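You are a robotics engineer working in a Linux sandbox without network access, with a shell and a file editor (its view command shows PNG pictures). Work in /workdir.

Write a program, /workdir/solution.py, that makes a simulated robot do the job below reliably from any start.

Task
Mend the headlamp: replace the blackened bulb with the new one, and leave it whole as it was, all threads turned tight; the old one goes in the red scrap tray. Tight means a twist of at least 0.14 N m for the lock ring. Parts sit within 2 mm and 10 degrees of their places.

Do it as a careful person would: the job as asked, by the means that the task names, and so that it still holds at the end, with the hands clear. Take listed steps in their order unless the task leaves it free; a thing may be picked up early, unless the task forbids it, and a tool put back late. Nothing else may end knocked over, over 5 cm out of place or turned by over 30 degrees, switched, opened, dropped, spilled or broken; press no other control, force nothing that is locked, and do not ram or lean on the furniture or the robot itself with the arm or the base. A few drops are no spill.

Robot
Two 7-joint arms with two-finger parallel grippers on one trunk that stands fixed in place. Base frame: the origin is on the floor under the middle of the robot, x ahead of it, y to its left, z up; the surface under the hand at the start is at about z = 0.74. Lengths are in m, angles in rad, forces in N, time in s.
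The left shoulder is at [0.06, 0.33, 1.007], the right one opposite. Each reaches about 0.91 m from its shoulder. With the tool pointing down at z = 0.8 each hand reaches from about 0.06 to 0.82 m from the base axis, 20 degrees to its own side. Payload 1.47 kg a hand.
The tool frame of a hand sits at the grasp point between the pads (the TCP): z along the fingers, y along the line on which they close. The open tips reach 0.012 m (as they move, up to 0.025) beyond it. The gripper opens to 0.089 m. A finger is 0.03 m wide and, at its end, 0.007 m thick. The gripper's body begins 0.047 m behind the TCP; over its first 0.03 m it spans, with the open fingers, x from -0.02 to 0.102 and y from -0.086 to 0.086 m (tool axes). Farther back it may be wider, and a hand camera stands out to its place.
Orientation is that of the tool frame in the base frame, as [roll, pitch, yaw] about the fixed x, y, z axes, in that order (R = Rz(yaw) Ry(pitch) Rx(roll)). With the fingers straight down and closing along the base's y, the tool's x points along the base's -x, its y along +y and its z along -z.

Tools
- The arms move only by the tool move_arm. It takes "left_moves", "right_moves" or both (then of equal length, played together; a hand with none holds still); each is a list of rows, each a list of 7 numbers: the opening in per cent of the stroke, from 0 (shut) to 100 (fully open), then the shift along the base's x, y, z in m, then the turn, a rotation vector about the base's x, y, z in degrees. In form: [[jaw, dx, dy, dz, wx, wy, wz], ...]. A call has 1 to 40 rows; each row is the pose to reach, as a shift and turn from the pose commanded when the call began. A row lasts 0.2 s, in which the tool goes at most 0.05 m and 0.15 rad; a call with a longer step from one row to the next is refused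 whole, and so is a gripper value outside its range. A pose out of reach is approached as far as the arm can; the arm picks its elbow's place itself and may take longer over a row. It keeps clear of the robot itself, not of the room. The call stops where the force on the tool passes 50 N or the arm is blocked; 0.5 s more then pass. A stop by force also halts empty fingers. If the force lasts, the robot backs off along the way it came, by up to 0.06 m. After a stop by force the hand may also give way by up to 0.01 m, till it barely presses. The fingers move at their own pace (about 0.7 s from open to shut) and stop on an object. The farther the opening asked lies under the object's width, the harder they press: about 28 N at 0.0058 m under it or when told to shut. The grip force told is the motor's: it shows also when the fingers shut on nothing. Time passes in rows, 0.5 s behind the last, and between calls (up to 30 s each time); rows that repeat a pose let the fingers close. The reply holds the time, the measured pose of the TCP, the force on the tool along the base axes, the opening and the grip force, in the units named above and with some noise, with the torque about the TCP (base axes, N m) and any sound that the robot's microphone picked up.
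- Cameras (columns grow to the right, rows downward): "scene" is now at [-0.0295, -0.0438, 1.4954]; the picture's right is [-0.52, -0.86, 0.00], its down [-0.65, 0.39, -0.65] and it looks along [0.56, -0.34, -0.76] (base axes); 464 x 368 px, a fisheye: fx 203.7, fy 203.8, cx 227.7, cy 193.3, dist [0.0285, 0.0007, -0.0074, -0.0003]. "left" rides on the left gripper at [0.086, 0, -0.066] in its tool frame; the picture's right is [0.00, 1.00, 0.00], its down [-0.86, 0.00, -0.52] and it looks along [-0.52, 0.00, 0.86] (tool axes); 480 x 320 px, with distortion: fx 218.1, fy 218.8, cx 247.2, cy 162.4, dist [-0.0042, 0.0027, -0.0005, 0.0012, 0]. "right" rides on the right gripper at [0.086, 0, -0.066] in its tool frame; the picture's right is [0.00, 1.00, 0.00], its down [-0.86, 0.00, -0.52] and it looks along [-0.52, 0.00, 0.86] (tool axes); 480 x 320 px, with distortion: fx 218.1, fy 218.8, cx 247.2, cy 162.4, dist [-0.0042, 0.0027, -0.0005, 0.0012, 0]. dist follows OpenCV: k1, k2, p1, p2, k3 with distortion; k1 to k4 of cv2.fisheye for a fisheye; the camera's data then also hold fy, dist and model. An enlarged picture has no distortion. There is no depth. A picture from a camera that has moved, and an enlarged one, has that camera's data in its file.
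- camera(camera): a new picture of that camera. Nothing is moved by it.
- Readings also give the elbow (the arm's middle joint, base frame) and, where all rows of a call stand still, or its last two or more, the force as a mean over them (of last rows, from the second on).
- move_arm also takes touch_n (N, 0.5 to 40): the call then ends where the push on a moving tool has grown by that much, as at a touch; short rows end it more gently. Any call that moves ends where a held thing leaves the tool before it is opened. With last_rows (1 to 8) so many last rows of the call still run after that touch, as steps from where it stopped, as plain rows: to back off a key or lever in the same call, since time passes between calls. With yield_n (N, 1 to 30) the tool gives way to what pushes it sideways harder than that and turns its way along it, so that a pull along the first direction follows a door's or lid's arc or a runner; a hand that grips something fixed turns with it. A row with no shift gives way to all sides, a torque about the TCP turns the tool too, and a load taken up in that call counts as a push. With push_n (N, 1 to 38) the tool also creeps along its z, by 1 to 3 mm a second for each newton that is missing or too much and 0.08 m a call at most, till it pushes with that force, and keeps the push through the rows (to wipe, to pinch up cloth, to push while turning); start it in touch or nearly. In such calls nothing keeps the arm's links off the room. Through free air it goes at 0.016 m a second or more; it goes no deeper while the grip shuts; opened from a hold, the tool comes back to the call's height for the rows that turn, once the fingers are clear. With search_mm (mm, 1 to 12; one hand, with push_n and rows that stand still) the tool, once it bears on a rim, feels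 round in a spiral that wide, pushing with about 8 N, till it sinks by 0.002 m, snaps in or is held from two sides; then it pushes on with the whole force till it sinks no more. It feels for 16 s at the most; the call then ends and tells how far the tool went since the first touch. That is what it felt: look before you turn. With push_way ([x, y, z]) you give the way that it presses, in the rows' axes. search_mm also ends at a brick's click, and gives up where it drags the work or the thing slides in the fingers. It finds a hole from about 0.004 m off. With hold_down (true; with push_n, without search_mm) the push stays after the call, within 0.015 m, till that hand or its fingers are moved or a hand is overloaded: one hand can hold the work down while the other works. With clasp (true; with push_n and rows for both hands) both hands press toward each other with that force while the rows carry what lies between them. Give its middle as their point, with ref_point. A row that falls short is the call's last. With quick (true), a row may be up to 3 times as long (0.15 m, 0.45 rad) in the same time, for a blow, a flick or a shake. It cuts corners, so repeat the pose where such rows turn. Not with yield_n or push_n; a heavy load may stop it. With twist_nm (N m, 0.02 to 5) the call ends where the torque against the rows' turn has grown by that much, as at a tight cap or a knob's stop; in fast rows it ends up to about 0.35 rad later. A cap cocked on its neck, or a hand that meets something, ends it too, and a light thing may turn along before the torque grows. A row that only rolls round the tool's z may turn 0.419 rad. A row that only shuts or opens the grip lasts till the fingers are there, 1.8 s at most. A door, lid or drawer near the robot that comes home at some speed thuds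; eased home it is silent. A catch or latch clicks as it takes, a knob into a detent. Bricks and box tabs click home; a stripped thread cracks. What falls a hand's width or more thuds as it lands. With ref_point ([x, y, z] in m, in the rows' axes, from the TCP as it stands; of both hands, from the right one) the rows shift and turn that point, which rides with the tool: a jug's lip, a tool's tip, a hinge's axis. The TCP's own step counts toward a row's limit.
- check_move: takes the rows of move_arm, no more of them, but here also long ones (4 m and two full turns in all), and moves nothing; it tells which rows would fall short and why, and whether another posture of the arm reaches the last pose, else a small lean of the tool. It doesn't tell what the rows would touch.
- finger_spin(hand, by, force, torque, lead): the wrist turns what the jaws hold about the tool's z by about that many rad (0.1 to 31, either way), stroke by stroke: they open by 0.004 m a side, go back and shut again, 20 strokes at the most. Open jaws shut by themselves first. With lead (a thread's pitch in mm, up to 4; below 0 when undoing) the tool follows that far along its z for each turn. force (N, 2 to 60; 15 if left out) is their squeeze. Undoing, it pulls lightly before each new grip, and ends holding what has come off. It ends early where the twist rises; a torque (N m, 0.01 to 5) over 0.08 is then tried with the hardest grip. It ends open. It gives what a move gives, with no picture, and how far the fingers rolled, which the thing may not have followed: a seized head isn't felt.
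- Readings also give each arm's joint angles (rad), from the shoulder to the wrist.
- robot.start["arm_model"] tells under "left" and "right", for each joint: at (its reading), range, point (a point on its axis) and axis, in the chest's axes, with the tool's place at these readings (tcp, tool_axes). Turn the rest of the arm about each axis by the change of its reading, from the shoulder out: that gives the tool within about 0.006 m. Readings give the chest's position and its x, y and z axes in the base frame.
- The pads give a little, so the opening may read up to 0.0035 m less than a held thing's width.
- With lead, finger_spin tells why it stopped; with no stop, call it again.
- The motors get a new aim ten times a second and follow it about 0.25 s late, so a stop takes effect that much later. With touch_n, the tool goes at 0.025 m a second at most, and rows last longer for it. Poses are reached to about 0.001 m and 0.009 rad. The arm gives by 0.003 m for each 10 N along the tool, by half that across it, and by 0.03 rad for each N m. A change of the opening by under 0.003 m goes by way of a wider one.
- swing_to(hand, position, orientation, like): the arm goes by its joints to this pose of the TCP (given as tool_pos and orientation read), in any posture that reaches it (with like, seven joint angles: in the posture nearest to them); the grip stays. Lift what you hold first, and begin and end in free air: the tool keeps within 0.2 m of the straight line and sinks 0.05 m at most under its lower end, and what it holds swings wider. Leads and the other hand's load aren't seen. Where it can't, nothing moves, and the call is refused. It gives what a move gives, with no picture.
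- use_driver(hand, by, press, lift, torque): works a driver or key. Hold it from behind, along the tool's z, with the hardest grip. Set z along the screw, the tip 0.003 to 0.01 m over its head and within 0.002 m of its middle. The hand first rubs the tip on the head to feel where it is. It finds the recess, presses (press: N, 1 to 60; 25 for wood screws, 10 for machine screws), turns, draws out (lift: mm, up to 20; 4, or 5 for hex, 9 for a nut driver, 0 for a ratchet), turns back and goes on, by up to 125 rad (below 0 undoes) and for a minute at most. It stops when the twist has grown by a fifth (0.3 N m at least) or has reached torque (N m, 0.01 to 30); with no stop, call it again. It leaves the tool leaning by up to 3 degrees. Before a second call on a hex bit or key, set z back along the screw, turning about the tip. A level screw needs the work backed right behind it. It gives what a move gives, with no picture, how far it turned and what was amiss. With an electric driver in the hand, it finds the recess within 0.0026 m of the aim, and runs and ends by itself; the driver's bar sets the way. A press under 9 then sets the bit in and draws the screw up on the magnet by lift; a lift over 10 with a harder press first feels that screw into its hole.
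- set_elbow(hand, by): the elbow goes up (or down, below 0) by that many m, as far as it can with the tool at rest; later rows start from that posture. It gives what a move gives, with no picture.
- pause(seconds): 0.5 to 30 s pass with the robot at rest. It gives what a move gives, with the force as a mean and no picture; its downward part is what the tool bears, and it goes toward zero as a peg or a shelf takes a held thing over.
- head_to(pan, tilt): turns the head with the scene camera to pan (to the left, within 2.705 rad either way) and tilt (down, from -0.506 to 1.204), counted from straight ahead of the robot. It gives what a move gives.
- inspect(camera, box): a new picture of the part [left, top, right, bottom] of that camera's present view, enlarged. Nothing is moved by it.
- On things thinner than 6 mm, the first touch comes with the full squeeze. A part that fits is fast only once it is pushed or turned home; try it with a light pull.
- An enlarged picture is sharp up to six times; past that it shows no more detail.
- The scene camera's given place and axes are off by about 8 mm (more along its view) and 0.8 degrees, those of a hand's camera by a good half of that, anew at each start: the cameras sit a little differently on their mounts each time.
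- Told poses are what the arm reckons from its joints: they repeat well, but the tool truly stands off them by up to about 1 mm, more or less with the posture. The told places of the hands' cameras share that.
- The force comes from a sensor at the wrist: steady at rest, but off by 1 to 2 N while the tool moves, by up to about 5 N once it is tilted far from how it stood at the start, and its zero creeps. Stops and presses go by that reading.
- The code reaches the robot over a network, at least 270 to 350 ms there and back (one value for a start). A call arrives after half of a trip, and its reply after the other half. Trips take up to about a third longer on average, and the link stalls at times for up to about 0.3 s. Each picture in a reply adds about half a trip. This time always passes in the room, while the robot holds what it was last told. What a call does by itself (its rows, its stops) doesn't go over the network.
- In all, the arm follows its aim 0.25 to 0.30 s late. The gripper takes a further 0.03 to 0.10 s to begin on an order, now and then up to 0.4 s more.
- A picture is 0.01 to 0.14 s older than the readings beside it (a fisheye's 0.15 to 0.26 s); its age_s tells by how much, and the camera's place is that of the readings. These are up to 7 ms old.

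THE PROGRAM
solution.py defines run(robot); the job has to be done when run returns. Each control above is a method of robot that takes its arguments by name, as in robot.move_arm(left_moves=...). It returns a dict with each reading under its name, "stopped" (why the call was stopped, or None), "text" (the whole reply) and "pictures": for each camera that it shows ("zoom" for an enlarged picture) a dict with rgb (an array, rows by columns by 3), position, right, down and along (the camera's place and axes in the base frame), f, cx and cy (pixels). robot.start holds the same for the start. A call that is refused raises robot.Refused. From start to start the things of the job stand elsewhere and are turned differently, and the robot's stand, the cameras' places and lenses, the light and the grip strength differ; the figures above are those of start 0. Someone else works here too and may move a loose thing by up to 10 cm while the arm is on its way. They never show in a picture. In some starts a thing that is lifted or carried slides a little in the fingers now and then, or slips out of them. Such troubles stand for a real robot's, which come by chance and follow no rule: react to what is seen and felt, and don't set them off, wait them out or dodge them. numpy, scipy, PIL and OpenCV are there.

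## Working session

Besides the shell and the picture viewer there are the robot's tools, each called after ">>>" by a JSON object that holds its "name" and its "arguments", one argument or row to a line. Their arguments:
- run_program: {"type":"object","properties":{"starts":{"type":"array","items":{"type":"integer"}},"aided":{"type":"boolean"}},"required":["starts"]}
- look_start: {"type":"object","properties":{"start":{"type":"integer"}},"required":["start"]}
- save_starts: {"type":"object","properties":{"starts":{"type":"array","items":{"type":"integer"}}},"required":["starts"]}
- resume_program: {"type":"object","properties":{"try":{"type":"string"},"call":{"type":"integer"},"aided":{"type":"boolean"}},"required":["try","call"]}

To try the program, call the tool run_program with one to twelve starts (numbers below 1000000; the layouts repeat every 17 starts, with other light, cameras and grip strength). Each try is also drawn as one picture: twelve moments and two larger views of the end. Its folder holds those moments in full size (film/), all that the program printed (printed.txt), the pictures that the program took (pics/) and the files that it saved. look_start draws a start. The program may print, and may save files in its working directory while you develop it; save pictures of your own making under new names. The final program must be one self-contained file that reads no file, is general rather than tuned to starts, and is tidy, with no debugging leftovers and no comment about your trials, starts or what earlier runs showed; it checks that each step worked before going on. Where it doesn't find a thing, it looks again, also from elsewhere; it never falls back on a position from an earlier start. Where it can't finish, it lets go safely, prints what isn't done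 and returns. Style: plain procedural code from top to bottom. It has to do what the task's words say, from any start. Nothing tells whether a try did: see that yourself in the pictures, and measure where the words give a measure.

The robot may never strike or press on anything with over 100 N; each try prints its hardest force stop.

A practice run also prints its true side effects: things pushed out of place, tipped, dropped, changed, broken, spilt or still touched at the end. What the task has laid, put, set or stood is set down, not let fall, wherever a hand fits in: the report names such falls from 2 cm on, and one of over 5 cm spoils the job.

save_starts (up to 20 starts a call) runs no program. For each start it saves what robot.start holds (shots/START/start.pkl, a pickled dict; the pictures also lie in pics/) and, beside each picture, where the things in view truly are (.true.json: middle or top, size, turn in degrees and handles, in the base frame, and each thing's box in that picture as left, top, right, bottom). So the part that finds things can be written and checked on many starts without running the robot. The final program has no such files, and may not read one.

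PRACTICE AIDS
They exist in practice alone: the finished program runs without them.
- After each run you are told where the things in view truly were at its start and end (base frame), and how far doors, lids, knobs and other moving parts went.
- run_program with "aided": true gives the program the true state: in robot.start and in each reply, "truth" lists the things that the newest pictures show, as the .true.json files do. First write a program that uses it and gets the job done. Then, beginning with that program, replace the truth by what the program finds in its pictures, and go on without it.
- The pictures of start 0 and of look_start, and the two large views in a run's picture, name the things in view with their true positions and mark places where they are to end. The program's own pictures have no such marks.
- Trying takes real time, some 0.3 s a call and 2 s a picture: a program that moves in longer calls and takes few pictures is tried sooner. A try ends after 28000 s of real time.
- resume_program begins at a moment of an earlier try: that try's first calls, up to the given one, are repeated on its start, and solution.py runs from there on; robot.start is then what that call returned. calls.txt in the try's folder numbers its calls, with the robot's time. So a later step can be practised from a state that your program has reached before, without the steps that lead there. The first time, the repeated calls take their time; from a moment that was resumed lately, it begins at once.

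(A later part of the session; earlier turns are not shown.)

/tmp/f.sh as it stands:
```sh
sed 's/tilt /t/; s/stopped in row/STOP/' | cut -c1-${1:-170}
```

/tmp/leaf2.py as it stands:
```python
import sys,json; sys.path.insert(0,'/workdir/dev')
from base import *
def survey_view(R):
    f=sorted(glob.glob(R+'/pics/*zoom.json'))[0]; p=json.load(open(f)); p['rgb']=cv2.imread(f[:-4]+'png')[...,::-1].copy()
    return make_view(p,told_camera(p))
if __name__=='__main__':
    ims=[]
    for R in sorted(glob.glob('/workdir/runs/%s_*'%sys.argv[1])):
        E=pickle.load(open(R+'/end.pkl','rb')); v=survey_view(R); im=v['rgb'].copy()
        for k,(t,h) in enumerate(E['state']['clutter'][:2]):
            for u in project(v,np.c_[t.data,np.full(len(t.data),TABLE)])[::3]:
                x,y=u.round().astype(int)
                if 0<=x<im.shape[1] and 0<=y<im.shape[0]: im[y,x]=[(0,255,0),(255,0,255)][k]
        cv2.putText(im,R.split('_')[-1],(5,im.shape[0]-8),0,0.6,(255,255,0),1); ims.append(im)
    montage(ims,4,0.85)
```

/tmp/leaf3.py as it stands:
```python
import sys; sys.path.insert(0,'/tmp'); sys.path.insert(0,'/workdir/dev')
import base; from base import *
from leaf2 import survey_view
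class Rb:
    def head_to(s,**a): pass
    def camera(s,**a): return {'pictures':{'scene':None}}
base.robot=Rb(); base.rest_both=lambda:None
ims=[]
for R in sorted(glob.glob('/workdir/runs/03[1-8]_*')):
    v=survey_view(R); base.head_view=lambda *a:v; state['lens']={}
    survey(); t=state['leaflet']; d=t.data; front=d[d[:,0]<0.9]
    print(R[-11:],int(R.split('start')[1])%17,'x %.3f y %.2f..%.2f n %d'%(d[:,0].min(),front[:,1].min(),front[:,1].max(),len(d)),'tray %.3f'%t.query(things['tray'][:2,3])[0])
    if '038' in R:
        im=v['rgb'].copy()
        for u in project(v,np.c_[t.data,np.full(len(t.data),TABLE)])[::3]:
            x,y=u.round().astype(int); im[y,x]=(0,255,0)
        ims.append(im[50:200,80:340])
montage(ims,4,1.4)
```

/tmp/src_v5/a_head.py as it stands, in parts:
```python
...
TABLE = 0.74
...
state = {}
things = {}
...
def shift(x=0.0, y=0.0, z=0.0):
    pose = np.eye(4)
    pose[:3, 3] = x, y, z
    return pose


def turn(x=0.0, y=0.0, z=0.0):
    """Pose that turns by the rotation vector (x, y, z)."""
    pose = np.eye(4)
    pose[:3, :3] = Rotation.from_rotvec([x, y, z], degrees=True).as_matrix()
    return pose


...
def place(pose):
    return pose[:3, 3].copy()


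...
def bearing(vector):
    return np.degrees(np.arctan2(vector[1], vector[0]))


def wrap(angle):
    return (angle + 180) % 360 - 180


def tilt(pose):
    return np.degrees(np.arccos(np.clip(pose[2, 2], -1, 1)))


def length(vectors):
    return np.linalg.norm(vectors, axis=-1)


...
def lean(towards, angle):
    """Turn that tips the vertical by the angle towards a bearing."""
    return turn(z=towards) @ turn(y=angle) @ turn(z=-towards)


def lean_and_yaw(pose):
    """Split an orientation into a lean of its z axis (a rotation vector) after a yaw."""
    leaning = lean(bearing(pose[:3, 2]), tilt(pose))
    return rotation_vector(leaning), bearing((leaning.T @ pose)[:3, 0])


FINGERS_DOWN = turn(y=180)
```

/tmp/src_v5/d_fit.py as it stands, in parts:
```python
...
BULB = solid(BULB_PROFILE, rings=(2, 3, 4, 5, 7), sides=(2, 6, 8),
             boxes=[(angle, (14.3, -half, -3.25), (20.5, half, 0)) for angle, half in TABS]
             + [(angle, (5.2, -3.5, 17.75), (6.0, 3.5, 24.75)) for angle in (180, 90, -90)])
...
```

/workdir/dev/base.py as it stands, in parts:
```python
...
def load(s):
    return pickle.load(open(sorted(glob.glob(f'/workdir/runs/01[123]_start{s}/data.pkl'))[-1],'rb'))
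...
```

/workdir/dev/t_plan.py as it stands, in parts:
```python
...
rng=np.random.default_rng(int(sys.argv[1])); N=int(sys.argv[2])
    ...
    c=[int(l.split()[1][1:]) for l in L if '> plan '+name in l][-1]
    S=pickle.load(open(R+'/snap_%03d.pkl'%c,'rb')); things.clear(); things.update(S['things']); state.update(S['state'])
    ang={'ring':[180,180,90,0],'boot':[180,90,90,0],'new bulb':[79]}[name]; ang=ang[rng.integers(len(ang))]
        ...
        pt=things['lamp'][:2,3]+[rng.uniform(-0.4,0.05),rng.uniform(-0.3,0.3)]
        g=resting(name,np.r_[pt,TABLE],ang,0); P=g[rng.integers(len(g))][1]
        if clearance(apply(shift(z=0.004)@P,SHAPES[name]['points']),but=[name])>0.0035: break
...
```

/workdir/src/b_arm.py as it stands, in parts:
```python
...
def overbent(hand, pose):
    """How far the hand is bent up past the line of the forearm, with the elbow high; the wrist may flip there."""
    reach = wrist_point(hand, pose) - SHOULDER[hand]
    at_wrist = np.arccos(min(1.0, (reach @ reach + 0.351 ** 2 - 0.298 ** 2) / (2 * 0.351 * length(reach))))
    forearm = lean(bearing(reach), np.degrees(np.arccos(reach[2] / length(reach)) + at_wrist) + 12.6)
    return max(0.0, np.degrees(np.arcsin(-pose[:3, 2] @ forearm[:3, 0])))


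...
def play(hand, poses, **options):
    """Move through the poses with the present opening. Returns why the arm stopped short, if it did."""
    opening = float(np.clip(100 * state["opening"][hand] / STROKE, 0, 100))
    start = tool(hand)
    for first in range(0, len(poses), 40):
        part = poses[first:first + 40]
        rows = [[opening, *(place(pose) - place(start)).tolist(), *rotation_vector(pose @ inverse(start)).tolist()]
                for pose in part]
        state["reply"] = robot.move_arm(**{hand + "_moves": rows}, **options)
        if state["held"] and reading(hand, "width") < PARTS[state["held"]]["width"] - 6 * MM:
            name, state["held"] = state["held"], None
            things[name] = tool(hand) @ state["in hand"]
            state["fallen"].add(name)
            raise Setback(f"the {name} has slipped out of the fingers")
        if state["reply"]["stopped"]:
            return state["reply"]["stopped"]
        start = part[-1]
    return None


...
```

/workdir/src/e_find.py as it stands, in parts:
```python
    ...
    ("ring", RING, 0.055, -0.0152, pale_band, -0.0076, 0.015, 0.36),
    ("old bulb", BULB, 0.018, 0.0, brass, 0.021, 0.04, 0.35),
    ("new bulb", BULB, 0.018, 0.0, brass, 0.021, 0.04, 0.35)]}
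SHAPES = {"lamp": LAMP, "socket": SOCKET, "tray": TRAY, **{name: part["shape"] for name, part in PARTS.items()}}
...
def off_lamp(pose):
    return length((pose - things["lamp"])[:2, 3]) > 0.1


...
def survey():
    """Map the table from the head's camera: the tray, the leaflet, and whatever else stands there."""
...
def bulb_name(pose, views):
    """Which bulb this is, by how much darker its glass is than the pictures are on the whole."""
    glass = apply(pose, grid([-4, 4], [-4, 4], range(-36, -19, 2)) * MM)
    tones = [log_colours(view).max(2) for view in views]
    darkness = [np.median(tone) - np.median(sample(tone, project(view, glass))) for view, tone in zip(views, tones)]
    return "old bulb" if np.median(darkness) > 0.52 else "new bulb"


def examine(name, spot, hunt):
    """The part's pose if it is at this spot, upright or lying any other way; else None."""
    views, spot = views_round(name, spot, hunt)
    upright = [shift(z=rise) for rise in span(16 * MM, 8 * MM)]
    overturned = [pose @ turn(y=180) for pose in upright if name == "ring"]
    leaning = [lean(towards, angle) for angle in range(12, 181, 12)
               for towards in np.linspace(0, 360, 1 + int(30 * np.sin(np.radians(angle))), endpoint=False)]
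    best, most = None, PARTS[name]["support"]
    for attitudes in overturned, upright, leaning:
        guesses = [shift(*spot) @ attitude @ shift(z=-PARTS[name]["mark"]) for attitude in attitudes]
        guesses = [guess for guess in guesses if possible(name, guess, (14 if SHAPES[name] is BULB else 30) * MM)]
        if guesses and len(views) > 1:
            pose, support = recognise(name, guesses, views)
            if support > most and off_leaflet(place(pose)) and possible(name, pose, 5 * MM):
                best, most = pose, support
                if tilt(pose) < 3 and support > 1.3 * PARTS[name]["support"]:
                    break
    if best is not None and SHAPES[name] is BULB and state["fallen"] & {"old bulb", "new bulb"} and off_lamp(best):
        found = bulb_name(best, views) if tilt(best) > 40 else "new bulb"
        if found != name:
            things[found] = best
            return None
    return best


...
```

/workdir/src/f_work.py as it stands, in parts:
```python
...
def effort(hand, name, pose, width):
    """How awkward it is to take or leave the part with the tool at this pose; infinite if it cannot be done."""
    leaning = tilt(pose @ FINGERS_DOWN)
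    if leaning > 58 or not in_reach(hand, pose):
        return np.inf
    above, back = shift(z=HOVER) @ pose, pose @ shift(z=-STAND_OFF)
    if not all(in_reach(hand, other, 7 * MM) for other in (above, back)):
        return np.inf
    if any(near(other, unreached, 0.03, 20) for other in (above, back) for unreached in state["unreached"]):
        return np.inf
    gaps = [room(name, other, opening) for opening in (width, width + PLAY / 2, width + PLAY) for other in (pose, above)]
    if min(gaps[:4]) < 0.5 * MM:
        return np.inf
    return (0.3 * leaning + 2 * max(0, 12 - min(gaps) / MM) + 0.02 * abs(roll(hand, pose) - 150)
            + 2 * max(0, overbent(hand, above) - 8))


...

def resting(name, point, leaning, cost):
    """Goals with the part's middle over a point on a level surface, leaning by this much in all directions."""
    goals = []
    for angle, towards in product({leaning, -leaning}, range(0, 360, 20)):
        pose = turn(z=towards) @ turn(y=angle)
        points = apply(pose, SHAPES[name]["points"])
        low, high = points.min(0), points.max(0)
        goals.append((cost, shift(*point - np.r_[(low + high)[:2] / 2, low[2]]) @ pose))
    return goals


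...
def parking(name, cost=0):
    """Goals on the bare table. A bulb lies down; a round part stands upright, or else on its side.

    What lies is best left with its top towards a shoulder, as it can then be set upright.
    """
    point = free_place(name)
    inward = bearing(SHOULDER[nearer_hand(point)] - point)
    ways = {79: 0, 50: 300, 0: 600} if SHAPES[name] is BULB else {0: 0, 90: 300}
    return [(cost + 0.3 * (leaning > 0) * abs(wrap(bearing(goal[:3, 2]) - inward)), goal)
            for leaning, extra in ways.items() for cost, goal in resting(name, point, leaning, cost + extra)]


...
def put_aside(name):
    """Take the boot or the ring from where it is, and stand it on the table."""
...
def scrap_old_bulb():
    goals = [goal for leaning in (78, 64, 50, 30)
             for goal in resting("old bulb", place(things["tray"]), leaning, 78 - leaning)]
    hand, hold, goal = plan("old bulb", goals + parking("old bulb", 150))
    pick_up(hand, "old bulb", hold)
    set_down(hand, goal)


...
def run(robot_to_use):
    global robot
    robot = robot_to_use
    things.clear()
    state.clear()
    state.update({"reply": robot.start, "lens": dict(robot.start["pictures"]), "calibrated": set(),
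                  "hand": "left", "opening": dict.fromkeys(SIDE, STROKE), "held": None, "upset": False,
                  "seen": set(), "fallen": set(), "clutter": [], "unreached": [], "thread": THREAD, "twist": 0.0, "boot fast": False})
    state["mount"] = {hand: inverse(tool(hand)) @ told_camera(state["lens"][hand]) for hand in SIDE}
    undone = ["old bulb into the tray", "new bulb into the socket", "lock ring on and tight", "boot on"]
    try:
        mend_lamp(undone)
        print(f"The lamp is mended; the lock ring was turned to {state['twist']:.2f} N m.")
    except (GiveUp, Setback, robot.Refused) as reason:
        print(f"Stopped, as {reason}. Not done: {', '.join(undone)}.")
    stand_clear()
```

View /tmp/m.png

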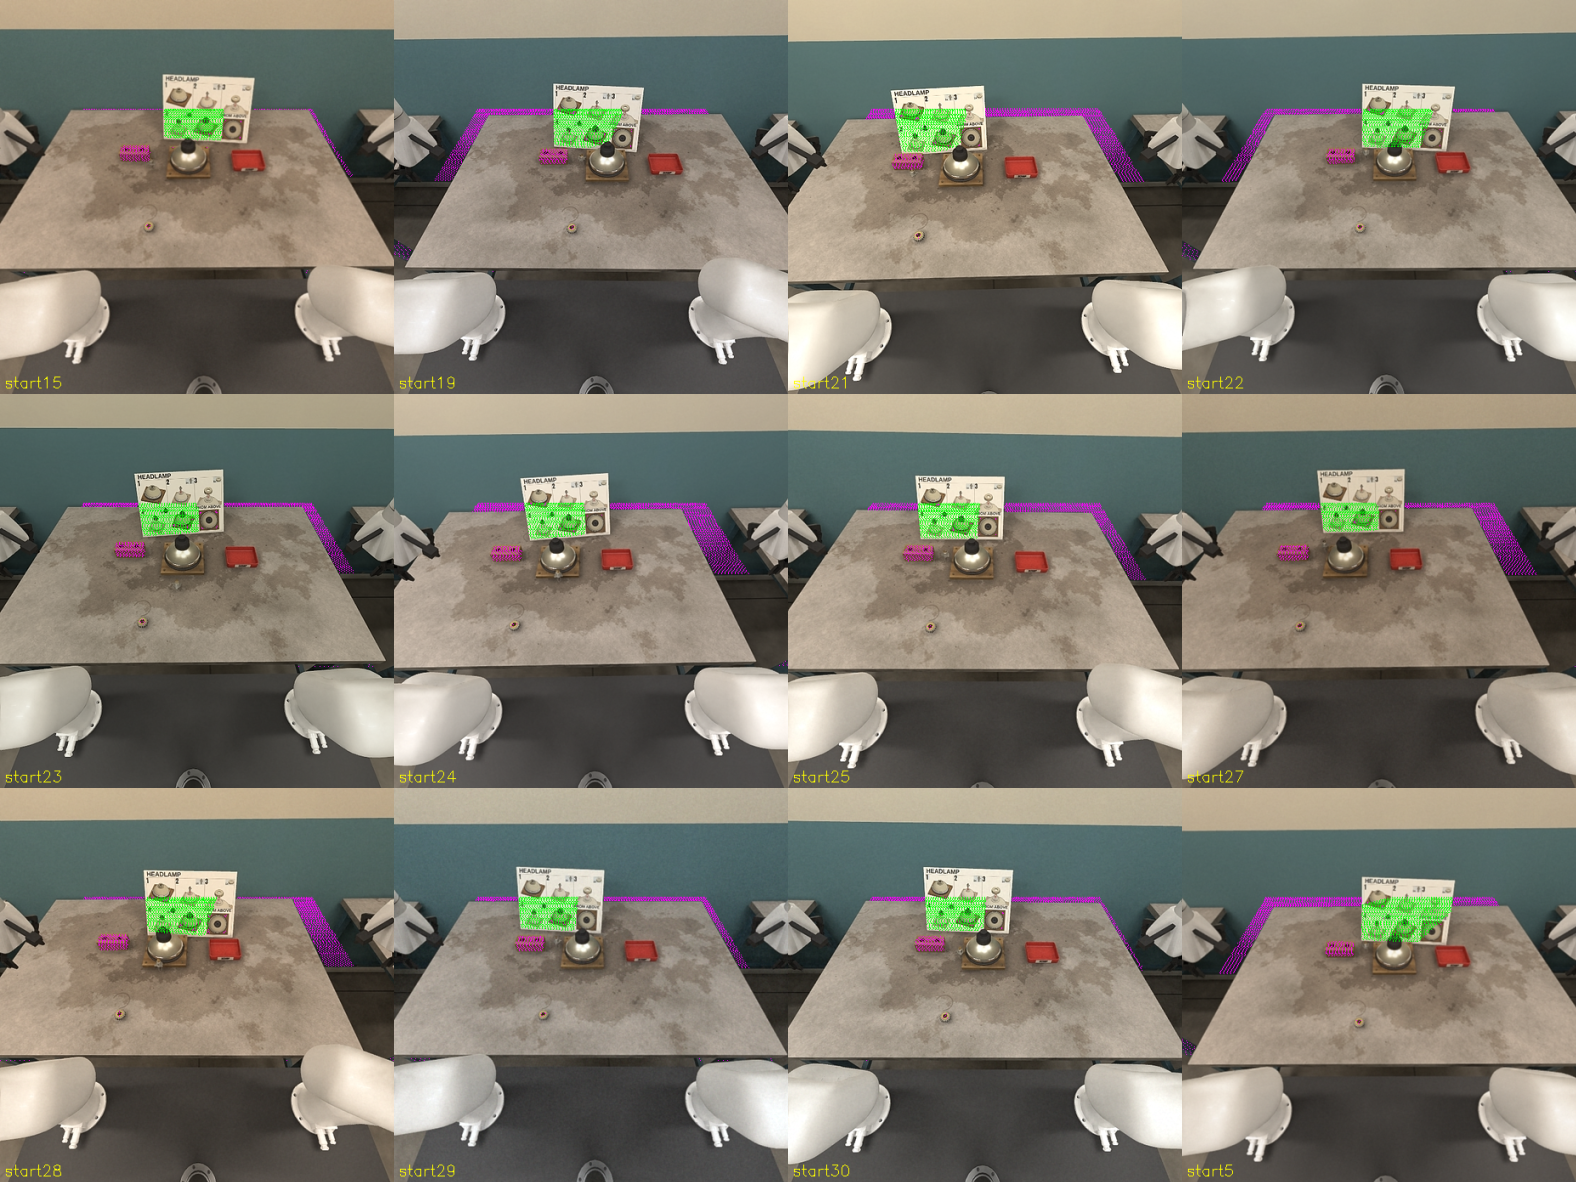

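```bash
cd /workdir && sed -i 's/    survey(); t=state/    try: survey()\n    except GiveUp: print("NOTRAY",R,sorted(glob.glob(R+"\/pics\/*zoom.json"))[0],open(R+"\/log.txt").readline()[:60],file=sys.stderr); continue\n    t=state/' /tmp/leaf3.py && python3 /tmp/leaf3.py | sort -k2,2n | awk '{printf "%s %s %s %s %s | ",$2,$4,$6,$8,$10; if(NR%4==0)print ""}'
```

```text
0 0.800 -0.26..0.19 12976 0.235 | 0 0.780 -0.29..0.18 13351 0.233 | 1 0.765 -0.33..0.14 13650 0.168 | 1 0.770 -0.35..0.13 14237 0.148 | 
1 0.760 -0.33..0.14 13629 0.162 | 1 0.750 -0.33..0.15 13743 0.160 | 2 0.770 -0.25..0.24 14255 0.152 | 2 0.770 -0.25..0.24 14255 0.152 | 
2 0.760 -0.27..0.21 13219 0.145 | 2 0.755 -0.24..0.24 13101 0.148 | 2 0.785 -0.27..0.21 14101 0.150 | 2 0.785 -0.27..0.21 14175 0.146 | 
3 0.800 -0.21..0.26 13468 0.175 | 3 0.800 -0.21..0.26 13468 0.175 | 3 0.810 -0.20..0.27 13592 0.158 | 3 0.800 -0.21..0.27 13992 0.156 | 
3 0.775 -0.24..0.24 13915 0.182 | 4 0.775 -0.01..0.48 14491 0.213 | 4 0.785 -0.06..0.43 13751 0.229 | 4 0.745 -0.01..0.49 13957 0.211 | 
5 0.745 -0.40..0.10 13562 0.101 | 5 0.745 -0.40..0.10 13562 0.101 | 5 0.745 -0.40..0.10 13374 0.102 | 5 0.745 -0.35..0.14 13416 0.102 | 
5 0.760 -0.38..0.12 13916 0.109 | 5 0.790 -0.40..0.10 14450 0.114 | 6 0.820 -0.15..0.31 13299 0.185 | 6 0.800 -0.14..0.33 13467 0.192 | 
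6 0.845 -0.14..0.33 12797 0.196 | 7 0.840 -0.12..0.35 12503 0.208 | 7 0.770 -0.12..0.35 12676 0.192 | 7 0.820 -0.10..0.37 13415 0.175 | 
8 0.800 -0.12..0.35 13837 0.205 | 8 0.800 -0.12..0.35 13652 0.210 | 8 0.830 -0.12..0.35 13315 0.205 | 8 0.825 -0.10..0.38 13671 0.214 | 
9 0.770 -0.28..0.21 14193 0.114 | 9 0.745 -0.29..0.18 12775 0.117 | 10 0.885 -0.11..0.34 11830 0.224 | 10 0.890 -0.14..0.32 11916 0.218 | 
10 0.880 -0.12..0.33 12033 0.220 | 11 0.760 -0.21..0.29 14497 0.105 | 11 0.745 -0.21..0.27 12692 0.105 | 11 0.745 -0.21..0.27 12692 0.105 | 
11 0.800 -0.21..0.29 14809 0.115 | 12 0.795 -0.03..0.44 13682 0.231 | 12 0.795 -0.03..0.45 13758 0.230 | 12 0.840 -0.07..0.40 13007 0.235 | 
13 0.840 -0.15..0.33 13512 0.214 | 13 0.825 -0.15..0.33 13801 0.203 | 13 0.835 -0.14..0.33 13354 0.209 | 14 0.765 -0.41..0.08 14237 0.114 | 
14 0.790 -0.38..0.10 14216 0.116 | 15 0.785 -0.29..0.20 13710 0.145 | 15 0.850 -0.30..0.18 13308 0.159 | 15 0.855 -0.29..0.18 13233 0.166 | 
16 0.795 -0.14..0.35 14589 0.135 | 16 0.400 -0.15..0.21 2612 0.001 | 16 0.395 -0.15..0.21 2617 0.001 | 16 0.795 -0.13..0.35 14391 0.157 | NOTRAY /workdir/runs/032_start60 /workdir/runs/032_start60/pics/382_zoom.json  865.1 c0    TRUTH [('new bu', [0.657, 0.05, 0.842], -90.0, 
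```

View /tmp/m.png

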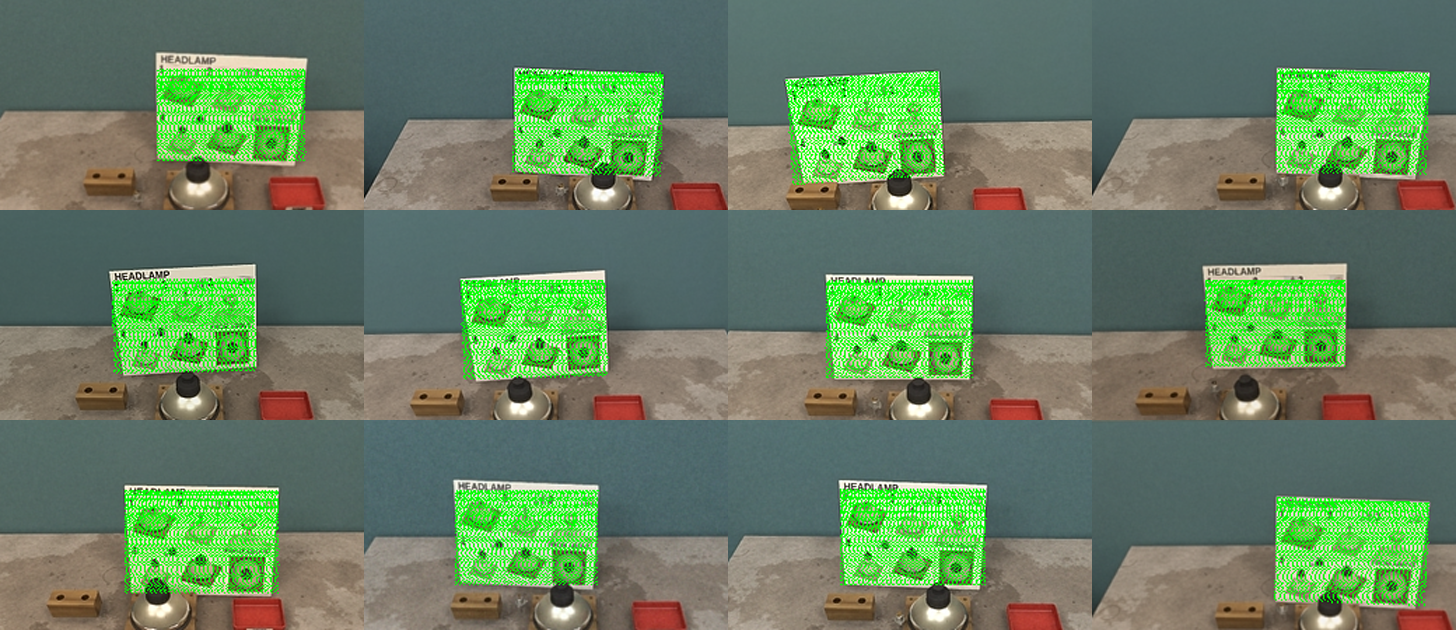

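```bash
cd /workdir && python3 /tmp/leaf3.py 2>/dev/null | grep "x 0.[34]"; for r in runs/03[34]_start50; do ls $r/pics | grep zoom | head -1; done; cat > dev/replan.py <<'E'
import sys,re; sys.path.insert(0,'/tmp'); sys.path.insert(0,'/workdir/dev')
import base; from base import *
from leaf2 import survey_view
np.set_printoptions(precision=0)
class Rb:
    def head_to(s,**a): pass
    def camera(s,**a): return {'pictures':{'scene':None}}
class Done(Exception): pass
base.robot=Rb(); base.rest_both=lambda:None
_plan=base.plan
def P(p): return '%s t%.0f@%.0f y%.0f'%(place(p)*1000,tilt(p),bearing(p[:3,2]),lean_and_yaw(p)[1])
def plan2(name,goals,exact=None):
    h,(held,w),g=_plan(name,goals,exact); raise Done(h,things[name]@held@FINGERS_DOWN,g)
base.plan=plan2
for R in sys.argv[1:]:
    v=survey_view(R); base.head_view=lambda *a:v; state['lens']={}; survey(); leaf=state['leaflet']
    L=open(R+'/log.txt').read().split('\n'); fitted=False; last=None
    for i,l in enumerate(L):
        m=re.search(r'c(\d+) > plan (.*)',l)
        if not m or m.group(1)==last: continue
        last=m.group(1); name=m.group(2); fitted|=name=='new bulb'
        S=pickle.load(open(R+'/snap_%03d.pkl'%int(m.group(1)),'rb')); things.clear(); things.update(S['things']); state.update(S['state'])
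        state['leaflet']=leaf; state['clutter'][0]=(leaf,TABLE+0.28)
        try: {'old bulb':scrap_old_bulb,'new bulb':fit_new_bulb,'ring':fit_ring if fitted else lambda:put_aside('ring'),'boot':fit_boot if fitted else lambda:put_aside('boot')}[name]()
        except Done as d:
            h,t,g=d.args; o=re.search(r'plan (\w+) tool .*?tilt ([\d.]+)@\S+ yaw (\S+) .*goal \[(.*?)\] tilt ([\d.]+)@(\S+)',L[i+1])
            same=o and o.group(1)==h and abs(float(o.group(2))-tilt(t))<1 and abs(wrap(float(o.group(3))-lean_and_yaw(t)[1]))<21 and length(np.array(o.group(4).split(),float)-place(g)*1000)<15
            if not same: print(R[-11:],int(R.split('start')[1])%17,name,'\n  old',L[i+1][17:].replace('tilt ','t'),'\n  new',h,P(t),'goal',P(g),flush=True)
        except Setback as e: print(R,name,'NO PLAN',flush=True)
E
(python3 dev/replan.py runs/035_start{52,53,54,55,56,57} runs/031_start39 > /tmp/r1.txt 2>&1 &) ; timeout 570 python3 dev/replan.py runs/035_start{58,59,61,62,68,77} runs/031_start60 > /tmp/r2.txt 2>&1; cat /tmp/r1.txt /tmp/r2.txt
```

```text
033_start50 16 x 0.400 y -0.15..0.21 n 2612 tray 0.001
034_start50 16 x 0.395 y -0.15..0.21 n 2617 tray 0.001
244_zoom.json
245_zoom.json
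Traceback (most recent call last):
  File "/workdir/dev/replan.py", line 24, in <module>
    try: {'old bulb':scrap_old_bulb,'new bulb':fit_new_bulb,'ring':fit_ring if fitted else lambda:put_aside('ring'),'boot':fit_boot if fitted else lambda:put_aside('boot')}[name]()
         ~~~~~~~~~~~~~~~~~~~~~~~~~~~~~~~~~~~~~~~~~~~~~~~~~~~~~~~~~~~~~~~~~~~~~~~~~~~~~~~~~~~~~~~~~~~~~~~~~~~~~~~~~~~~~~~~~~~~~~~~~~~~~~~~~~~~~~~~~~~~~~~~~~~~~~~~~~~~~~~~~~~~~~~~~^^
  File "/workdir/dev/replan.py", line 24, in <lambda>
    try: {'old bulb':scrap_old_bulb,'new bulb':fit_new_bulb,'ring':fit_ring if fitted else lambda:put_aside('ring'),'boot':fit_boot if fitted else lambda:put_aside('boot')}[name]()
                                                                                                                                                          ~~~~~~~~~^^^^^^^^
  File "all", line 1275, in put_aside
  File "all", line 1047, in parking
UnboundLocalError: cannot access local variable 'cost' where it is not associated with a value
Traceback (most recent call last):
  File "/workdir/dev/replan.py", line 24, in <module>
    try: {'old bulb':scrap_old_bulb,'new bulb':fit_new_bulb,'ring':fit_ring if fitted else lambda:put_aside('ring'),'boot':fit_boot if fitted else lambda:put_aside('boot')}[name]()
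         ~~~~~~~~~~~~~~~~~~~~~~~~~~~~~~~~~~~~~~~~~~~~~~~~~~~~~~~~~~~~~~~~~~~~~~~~~~~~~~~~~~~~~~~~~~~~~~~~~~~~~~~~~~~~~~~~~~~~~~~~~~~~~~~~~~~~~~~~~~~~~~~~~~~~~~~~~~~~~~~~~~~~~~~~~^^
  File "/workdir/dev/replan.py", line 24, in <lambda>
    try: {'old bulb':scrap_old_bulb,'new bulb':fit_new_bulb,'ring':fit_ring if fitted else lambda:put_aside('ring'),'boot':fit_boot if fitted else lambda:put_aside('boot')}[name]()
                                                                                                                                                          ~~~~~~~~~^^^^^^^^
  File "all", line 1275, in put_aside
  File "all", line 1047, in parking
UnboundLocalError: cannot access local variable 'cost' where it is not associated with a value
```

```bash
cd /workdir && python3 - <<'E'
def sub(f,a,b):
    s=open(f).read(); assert s.count(a)==1,(f,a,s.count(a)); open(f,'w').write(s.replace(a,b))
F='src/f_work.py'
sub(F,'''def resting(name, point, leaning, cost):
    """Goals with the part's middle over a point on a level surface, leaning by this much in all directions."""
    goals = []
''','''def resting(name, point, leaning):
    """Poses with the part's middle over a point on a level surface, leaning by this much in all directions."""
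''')
sub(F,'''        goals.append((cost, shift(*point - np.r_[(low + high)[:2] / 2, low[2]]) @ pose))
    return goals
''','''        yield shift(*point - np.r_[(low + high)[:2] / 2, low[2]]) @ pose
''')
sub(F,'''    ways = {79: 0, 50: 300, 0: 600} if SHAPES[name] is BULB else {0: 0, 90: 300}
    return [(cost + 0.3 * (leaning > 0) * abs(wrap(bearing(goal[:3, 2]) - inward)), goal)
            for leaning, extra in ways.items() for cost, goal in resting(name, point, leaning, cost + extra)]
''','''    leanings = (79, 50, 0) if SHAPES[name] is BULB else (0, 90)
    return [(cost + 300 * rank + 0.3 * (leaning > 0) * abs(wrap(bearing(goal[:3, 2]) - inward)), goal)
            for rank, leaning in enumerate(leanings) for goal in resting(name, point, leaning)]
''')
sub(F,'''    goals = [goal for leaning in (78, 64, 50, 30)
             for goal in resting("old bulb", place(things["tray"]), leaning, 78 - leaning)]
''','''    goals = [(78 - leaning, goal) for leaning in (78, 64, 50, 30)
             for goal in resting("old bulb", place(things["tray"]), leaning)]
''')
sub('dev/t_plan.py',"g=resting(name,np.r_[pt,TABLE],ang,0); P=g[rng.integers(len(g))][1]","g=list(resting(name,np.r_[pt,TABLE],ang)); P=g[rng.integers(len(g))]")
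E
(python3 dev/replan.py runs/035_start{52,53,54,55,56,57} runs/031_start39 > /tmp/r1.txt 2>&1 &) ; timeout 570 python3 dev/replan.py runs/035_start{58,59,61,62,68,77} runs/031_start60 > /tmp/r2.txt 2>&1; cat /tmp/r1.txt /tmp/r2.txt | cut -c1-200; pgrep -f replan
```

```text
035_start54 3 old bulb 
  old n left tool [660.6  46.4 882.9] t8.0@-69 yaw 109.2 slant 8 w 18 goal [ 661.4 -215.7  768.1] t64.0@100 yaw 170.0 36.0s 
  new left [655.  39. 885.] t35@-111 y69 goal [ 662. -215.  765.] t78@100 y-150
035_start57 6 old bulb 
  old n left tool [660.6  46.5 883.1] t8.1@-78 yaw 100.6 slant 8 w 18 goal [ 661.1 -215.6  768.1] t64.0@100 yaw -180.0 27.6s 
  new left [656.  39. 886.] t35@-109 y71 goal [ 661. -215.  765.] t78@100 y-150
031_start39 5 new bulb 
  old n left tool [702.7  84.  816.2] t7.7@87 yaw 87.5 slant 8 w 18 goal [659.8 -48.7 854.2] t0.0@0 yaw -179.9 7.7s 
  new right [696.  80. 818.] t16@-171 y7 goal [660. -49. 854.] t0@0 y-180
035_start59 8 old bulb 
  old n left tool [661.1  46.  881.9] t8.1@-70 yaw 109.9 slant 8 w 18 goal [ 661.5 -214.8  768.1] t64.0@100 yaw 170.0 32.2s 
  new left [653.  38. 884.] t45@-120 y60 goal [ 662. -214.  765.] t78@100 y-140
035_start62 11 ring 
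  old n left tool [499.8  29.9 763.5] t0.0@136 yaw -10.1 slant 0 w 55 goal [659.8 149.9 857.3] t0.0@0 yaw 172.0 7.0s 
  new left [500.  30. 764.] t0@136 y20 goal [660. 150. 857.] t0@0 y172
035_start68 0 new bulb 
  old n right tool [562.2  -4.9 786.5] t14.4@178 yaw -27.2 slant 65 w 37 goal [499.6  70.6 760.7] t79.0@-100 yaw -160.0 31.6s 
  new right [559.  -3. 786.] t24@167 y-28 goal [491.  81. 761.] t79@160 y100
035_start68 0 new bulb 
  old n right tool [492.9  42.5 769. ] t54.6@-102 yaw -98.3 slant 25 w 18 goal [660.  -50.  852.9] t0.0@0 yaw -129.7 22.0s 
  new left [493.  44. 773.] t35@-104 y81 goal [660. -50. 853.] t0@0 y-120
035_start77 9 old bulb 
  old n left tool [660.6  46.6 881.9] t8.2@-78 yaw 100.9 slant 8 w 18 goal [ 661.8 -215.1  768.1] t64.0@100 yaw -180.0 26.9s 
  new left [656.  39. 884.] t35@-109 y71 goal [ 662. -214.  765.] t78@100 y-150
035_start77 9 new bulb 
  old n left tool [804.2 285.4 774.8] t16.0@-167 yaw -177.8 slant 95 w 18 goal [424.2  42.2 754.8] t79.0@-60 yaw -120.0 2.5s 
  new left [804. 285. 775.] t16@-167 y-178 goal [410.  50. 755.] t79@180 y120
031_start60 9 old bulb 
  old n left tool [661.2  47.4 882.4] t8.1@-79 yaw 101.5 slant 8 w 18 goal [ 661.9 -215.9  768.1] t64.0@100 yaw -180.0 18.8s 
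  new left [654.  39. 884.] t45@-118 y61 goal [ 662. -215.  765.] t78@100 y-140
031_start60 9 new bulb 
  old n right tool [ 494.5 -129.3  769.5] t54.4@-82 yaw -78.3 slant 25 w 18 goal [660.5  50.8 853.5] t0.0@0 yaw -98.5 4.0s 
  new left [ 491. -127.  774.] t27@-105 y105 goal [660.  51. 853.] t0@0 y-178
```

```bash
cd /workdir && cat > /tmp/ob.py <<'E'
import sys,re; sys.path.insert(0,'/workdir/dev')
from base import *
for R in sorted(glob.glob('/workdir/runs/03[15-8]_*')):
    o=[]
    for l in open(R+'/log.txt'):
        m=re.search(r' ([lr]) \d+ .*?\[\s*([-\d.]+)\s+([-\d.]+)\s+([-\d.]+)\s*\] tilt ([\d.]+)@([-\d]+) yaw ([-\d.]+) q3 ([-\d]+) q5 ([-\d]+) q6 ([-\d]+) q7 ([-\d]+)',l)
        if m:
            g=m.groups(); h='left' if g[0]=='l' else 'right'; v=list(map(float,g[1:]))
            T=shift(*np.array(v[:3])/1000)@lean(v[4],v[3])@turn(z=v[5])@FINGERS_DOWN
            o.append((round(overbent(h,T)),v[7],v[8]))
    print(R[-11:].strip('/'),max(o),end=' | ')
E
python3 /tmp/ob.py; echo; grep -h "  plan" runs/03[1-8]*/log.txt | grep "w 18" | awk '{for(i=1;i<=NF;i++) if($i=="slant") s=$(i+1); print s, ($0 ~ /tool \[6[56].* 88/ ? "fromlamp":($0 ~ /goal \[ ?6[56].* 85/ ? "tolamp":"other"))}' | sort -k2,2 -k1,1n | uniq -c
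```

```text
     10 0 fromlamp
     57 8 fromlamp
      1 35 fromlamp
      1 25 other
      2 35 other
      1 65 other
     10 75 other
      1 85 other
      2 95 other
     36 0 tolamp
     15 8 tolamp
      3 16 tolamp
     11 25 tolamp
      2 45 tolampTraceback (most recent call last):
  File "/tmp/ob.py", line 11, in <module>
    print(R[-11:].strip('/'),max(o),end=' | ')
                             ~~~^^^
ValueError: max() iterable argument is empty
```

```bash
cd /workdir && sed -i 's/max(o),end/max(o,default=None),end/; s/03\[15-8\]_/03[5-8]_/' /tmp/ob.py; python3 /tmp/ob.py; echo; grep -H "  plan" runs/03[1-8]*/log.txt | grep "slant [34]5 w 18" | /tmp/f.sh 200
```

```text
035_start52 (0, 58.0, 69.0) | 035_start53 (0, 57.0, 64.0) | 035_start54 (21, 66.0, 25.0) | 035_start55 (20, 72.0, 29.0) | 035_start56 (0, 59.0, 72.0) | 035_start57 (20, 72.0, 29.0) | 035_start58 (18, 73.0, 32.0) | 035_start59 (20, 65.0, 25.0) | 035_start61 (17, 72.0, 33.0) | 035_start62 (17, 69.0, 32.0) | 035_start68 (41, 110.0, 33.0) | 035_start77 (19, 67.0, 27.0) | 036_start1 (0, 52.0, 79.0) | 036_start10 (0, 31.0, 66.0) | 036_start11 (16, 73.0, 34.0) | 036_start12 (0, 35.0, 19.0) | 036_start13 (0, 21.0, 85.0) | 036_start2 (0, 53.0, 12.0) | 036_start3 (34, 122.0, 33.0) | 036_start4 (22, 103.0, 37.0) | 036_start5 (0, 54.0, 79.0) | 036_start6 (56, -45.0, -52.0) | 036_start7 (33, 115.0, 52.0) | 036_start8 (0, 29.0, 64.0) | 037_start11 (62, 147.0, 38.0) | 037_start12 (21, 69.0, 25.0) | 037_start14 (12, 56.0, 3.0) | 037_start15 (45, -57.0, -36.0) | 037_start16 (22, 72.0, 30.0) | 037_start18 (47, 169.0, 34.0) | 037_start19 (0, 51.0, 78.0) | 037_start2 (0, 45.0, 64.0) | 037_start20 (19, 69.0, 28.0) | 037_start3 (20, 65.0, 25.0) | 037_start5 (0, 62.0, 71.0) | 037_start8 (7, 47.0, 28.0) | 038_start15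 (47, -3.0, -59.0) | 038_start19 (47, 10.0, -71.0) | 038_start21 (18, 69.0, 30.0) | 038_start22 (51, -162.0, 38.0) | 038_start23 (0, 45.0, 57.0) | 038_start24 (32, 114.0, 50.0) | 038_start25 (55, 157.0, 34.0) | 038_start27 (18, 72.0, 32.0) | 038_start28 (0, 26.0, 65.0) | 038_start29 (60, 20.0, -66.0) | 038_start30 (20, 68.0, 27.0) | 038_start5 (0, 58.0, 69.0) | 
runs/035_start53/log.txt: 306.0 c130   plan right tool [656.9 -38.9 884. ] t35.1@109 yaw -70.9 slant 35 w 18 goal [ 658.9 -326.   764.7] tilt 78.0@-100 yaw 150.0 30.1s
runs/037_start14/log.txt: 764.0 c282   plan right tool [360.  119.2 773.7] t34.1@140 yaw -43.9 slant 45 w 18 goal [659.8 -50.1 852.9] tilt 0.0@0 yaw 110.4 28.3s
runs/038_start21/log.txt: 643.0 c241   plan left tool [581.5 331.1 774. ] t33.9@51 yaw 44.5 slant 45 w 18 goal [660.6  99.6 852.5] tilt 0.0@0 yaw 129.7 10.4s
```

```bash
cd /workdir && sed -i 's/+ 2 \* max(0, overbent(hand, above) - 8))/+ 3 * max(0, overbent(hand, above) - 22))/' src/f_work.py && (python3 dev/replan.py runs/035_start{54,57,59} runs/031_start39 > /tmp/r1.txt 2>&1 &) ; timeout 570 python3 dev/replan.py runs/035_start{68,77} runs/031_start60 > /tmp/r2.txt 2>&1; sleep 20; cat /tmp/r1.txt /tmp/r2.txt | cut -c1-200; pgrep -f replan
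```

```text
031_start39 5 new bulb 
  old n left tool [702.7  84.  816.2] t7.7@87 yaw 87.5 slant 8 w 18 goal [659.8 -48.7 854.2] t0.0@0 yaw -179.9 7.7s 
  new right [696.  80. 818.] t16@-171 y7 goal [660. -49. 854.] t0@0 y-180
035_start68 0 new bulb 
  old n right tool [562.2  -4.9 786.5] t14.4@178 yaw -27.2 slant 65 w 37 goal [499.6  70.6 760.7] t79.0@-100 yaw -160.0 31.6s 
  new right [559.  -3. 786.] t24@167 y-28 goal [491.  81. 761.] t79@160 y100
035_start68 0 new bulb 
  old n right tool [492.9  42.5 769. ] t54.6@-102 yaw -98.3 slant 25 w 18 goal [660.  -50.  852.9] t0.0@0 yaw -129.7 22.0s 
  new right [493.  43. 772.] t45@-103 y-99 goal [660. -50. 853.] t0@0 y-130
035_start77 9 new bulb 
  old n left tool [804.2 285.4 774.8] t16.0@-167 yaw -177.8 slant 95 w 18 goal [424.2  42.2 754.8] t79.0@-60 yaw -120.0 2.5s 
  new left [804. 285. 775.] t16@-167 y-178 goal [410.  50. 755.] t79@180 y120
031_start60 9 new bulb 
  old n right tool [ 494.5 -129.3  769.5] t54.4@-82 yaw -78.3 slant 25 w 18 goal [660.5  50.8 853.5] t0.0@0 yaw -98.5 4.0s 
  new left [ 491. -127.  774.] t27@-105 y105 goal [660.  51. 853.] t0@0 y-178
```

```bash
cd /workdir && python3 - <<'E'
def sub(f,a,b):
    s=open(f).read(); assert s.count(a)==1,(f,a,s.count(a)); open(f,'w').write(s.replace(a,b))
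E_='src/e_find.py'; F='src/f_work.py'; B='src/b_arm.py'
sub(E_,'''    if best is not None and SHAPES[name] is BULB and state["fallen"] & {"old bulb", "new bulb"} and off_lamp(best):
        found = bulb_name(best, views) if tilt(best) > 40 else "new bulb"
        if found != name:
            things[found] = best
            return None
    return best
''','''    in_doubt = best is not None and SHAPES[name] is BULB and state["bulb has fallen"] and tilt(best) > 40
    if in_doubt and bulb_name(best, views) != name:
        things[bulb_name(best, views)] = best
        return None
    return best
''')
sub(B,'''            state["fallen"].add(name)
''','''            state["bulb has fallen"] |= SHAPES[name] is BULB
''')
sub(F,'''"seen": set(), "fallen": set(), "clutter": []''','''"seen": set(), "bulb has fallen": False, "clutter": []''')
E
cat > /tmp/tone3.py <<'E'
import sys,re; sys.path.insert(0,'/workdir/dev')
from base import *
from collections import Counter
C=Counter()
for R in sorted(glob.glob('/workdir/runs/03[1-8]_*')):
    name=None
    for l in open(R+'/log.txt'):
        m=re.search(r'> find (\w+ bulb)',l)
        if m: name=m.group(1)
        m=re.search(r'c(\d+) LOCATE bulb 60 [23] ',l)
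        if m:
            D=pickle.load(open(R+'/fit_%03d_bulb.pkl'%int(m.group(1)),'rb'))
            if D['sup']>0.35 and tilt(D['pose'])>40:
                n=bulb_name(D['pose'],D['views']); C[name,n]+=1
                if n!=name: print(R,m.group(1),name,place(D['pose']))
print(C)
E
python3 /tmp/tone3.py; dev/build.sh
```

```text
/workdir/runs/038_start28 154 old bulb [0.528 0.197 0.761]
/workdir/runs/038_start28 187 old bulb [ 0.662 -0.115  0.764]
/workdir/runs/038_start28 187 old bulb [ 0.662 -0.115  0.764]
/workdir/runs/038_start28 205 new bulb [0.445 0.142 0.756]
/workdir/runs/038_start28 232 new bulb [0.455 0.142 0.756]
Counter({('old bulb', 'old bulb'): 74, ('new bulb', 'new bulb'): 34, ('old bulb', 'new bulb'): 3, ('new bulb', 'old bulb'): 2})
1429 final.py
```

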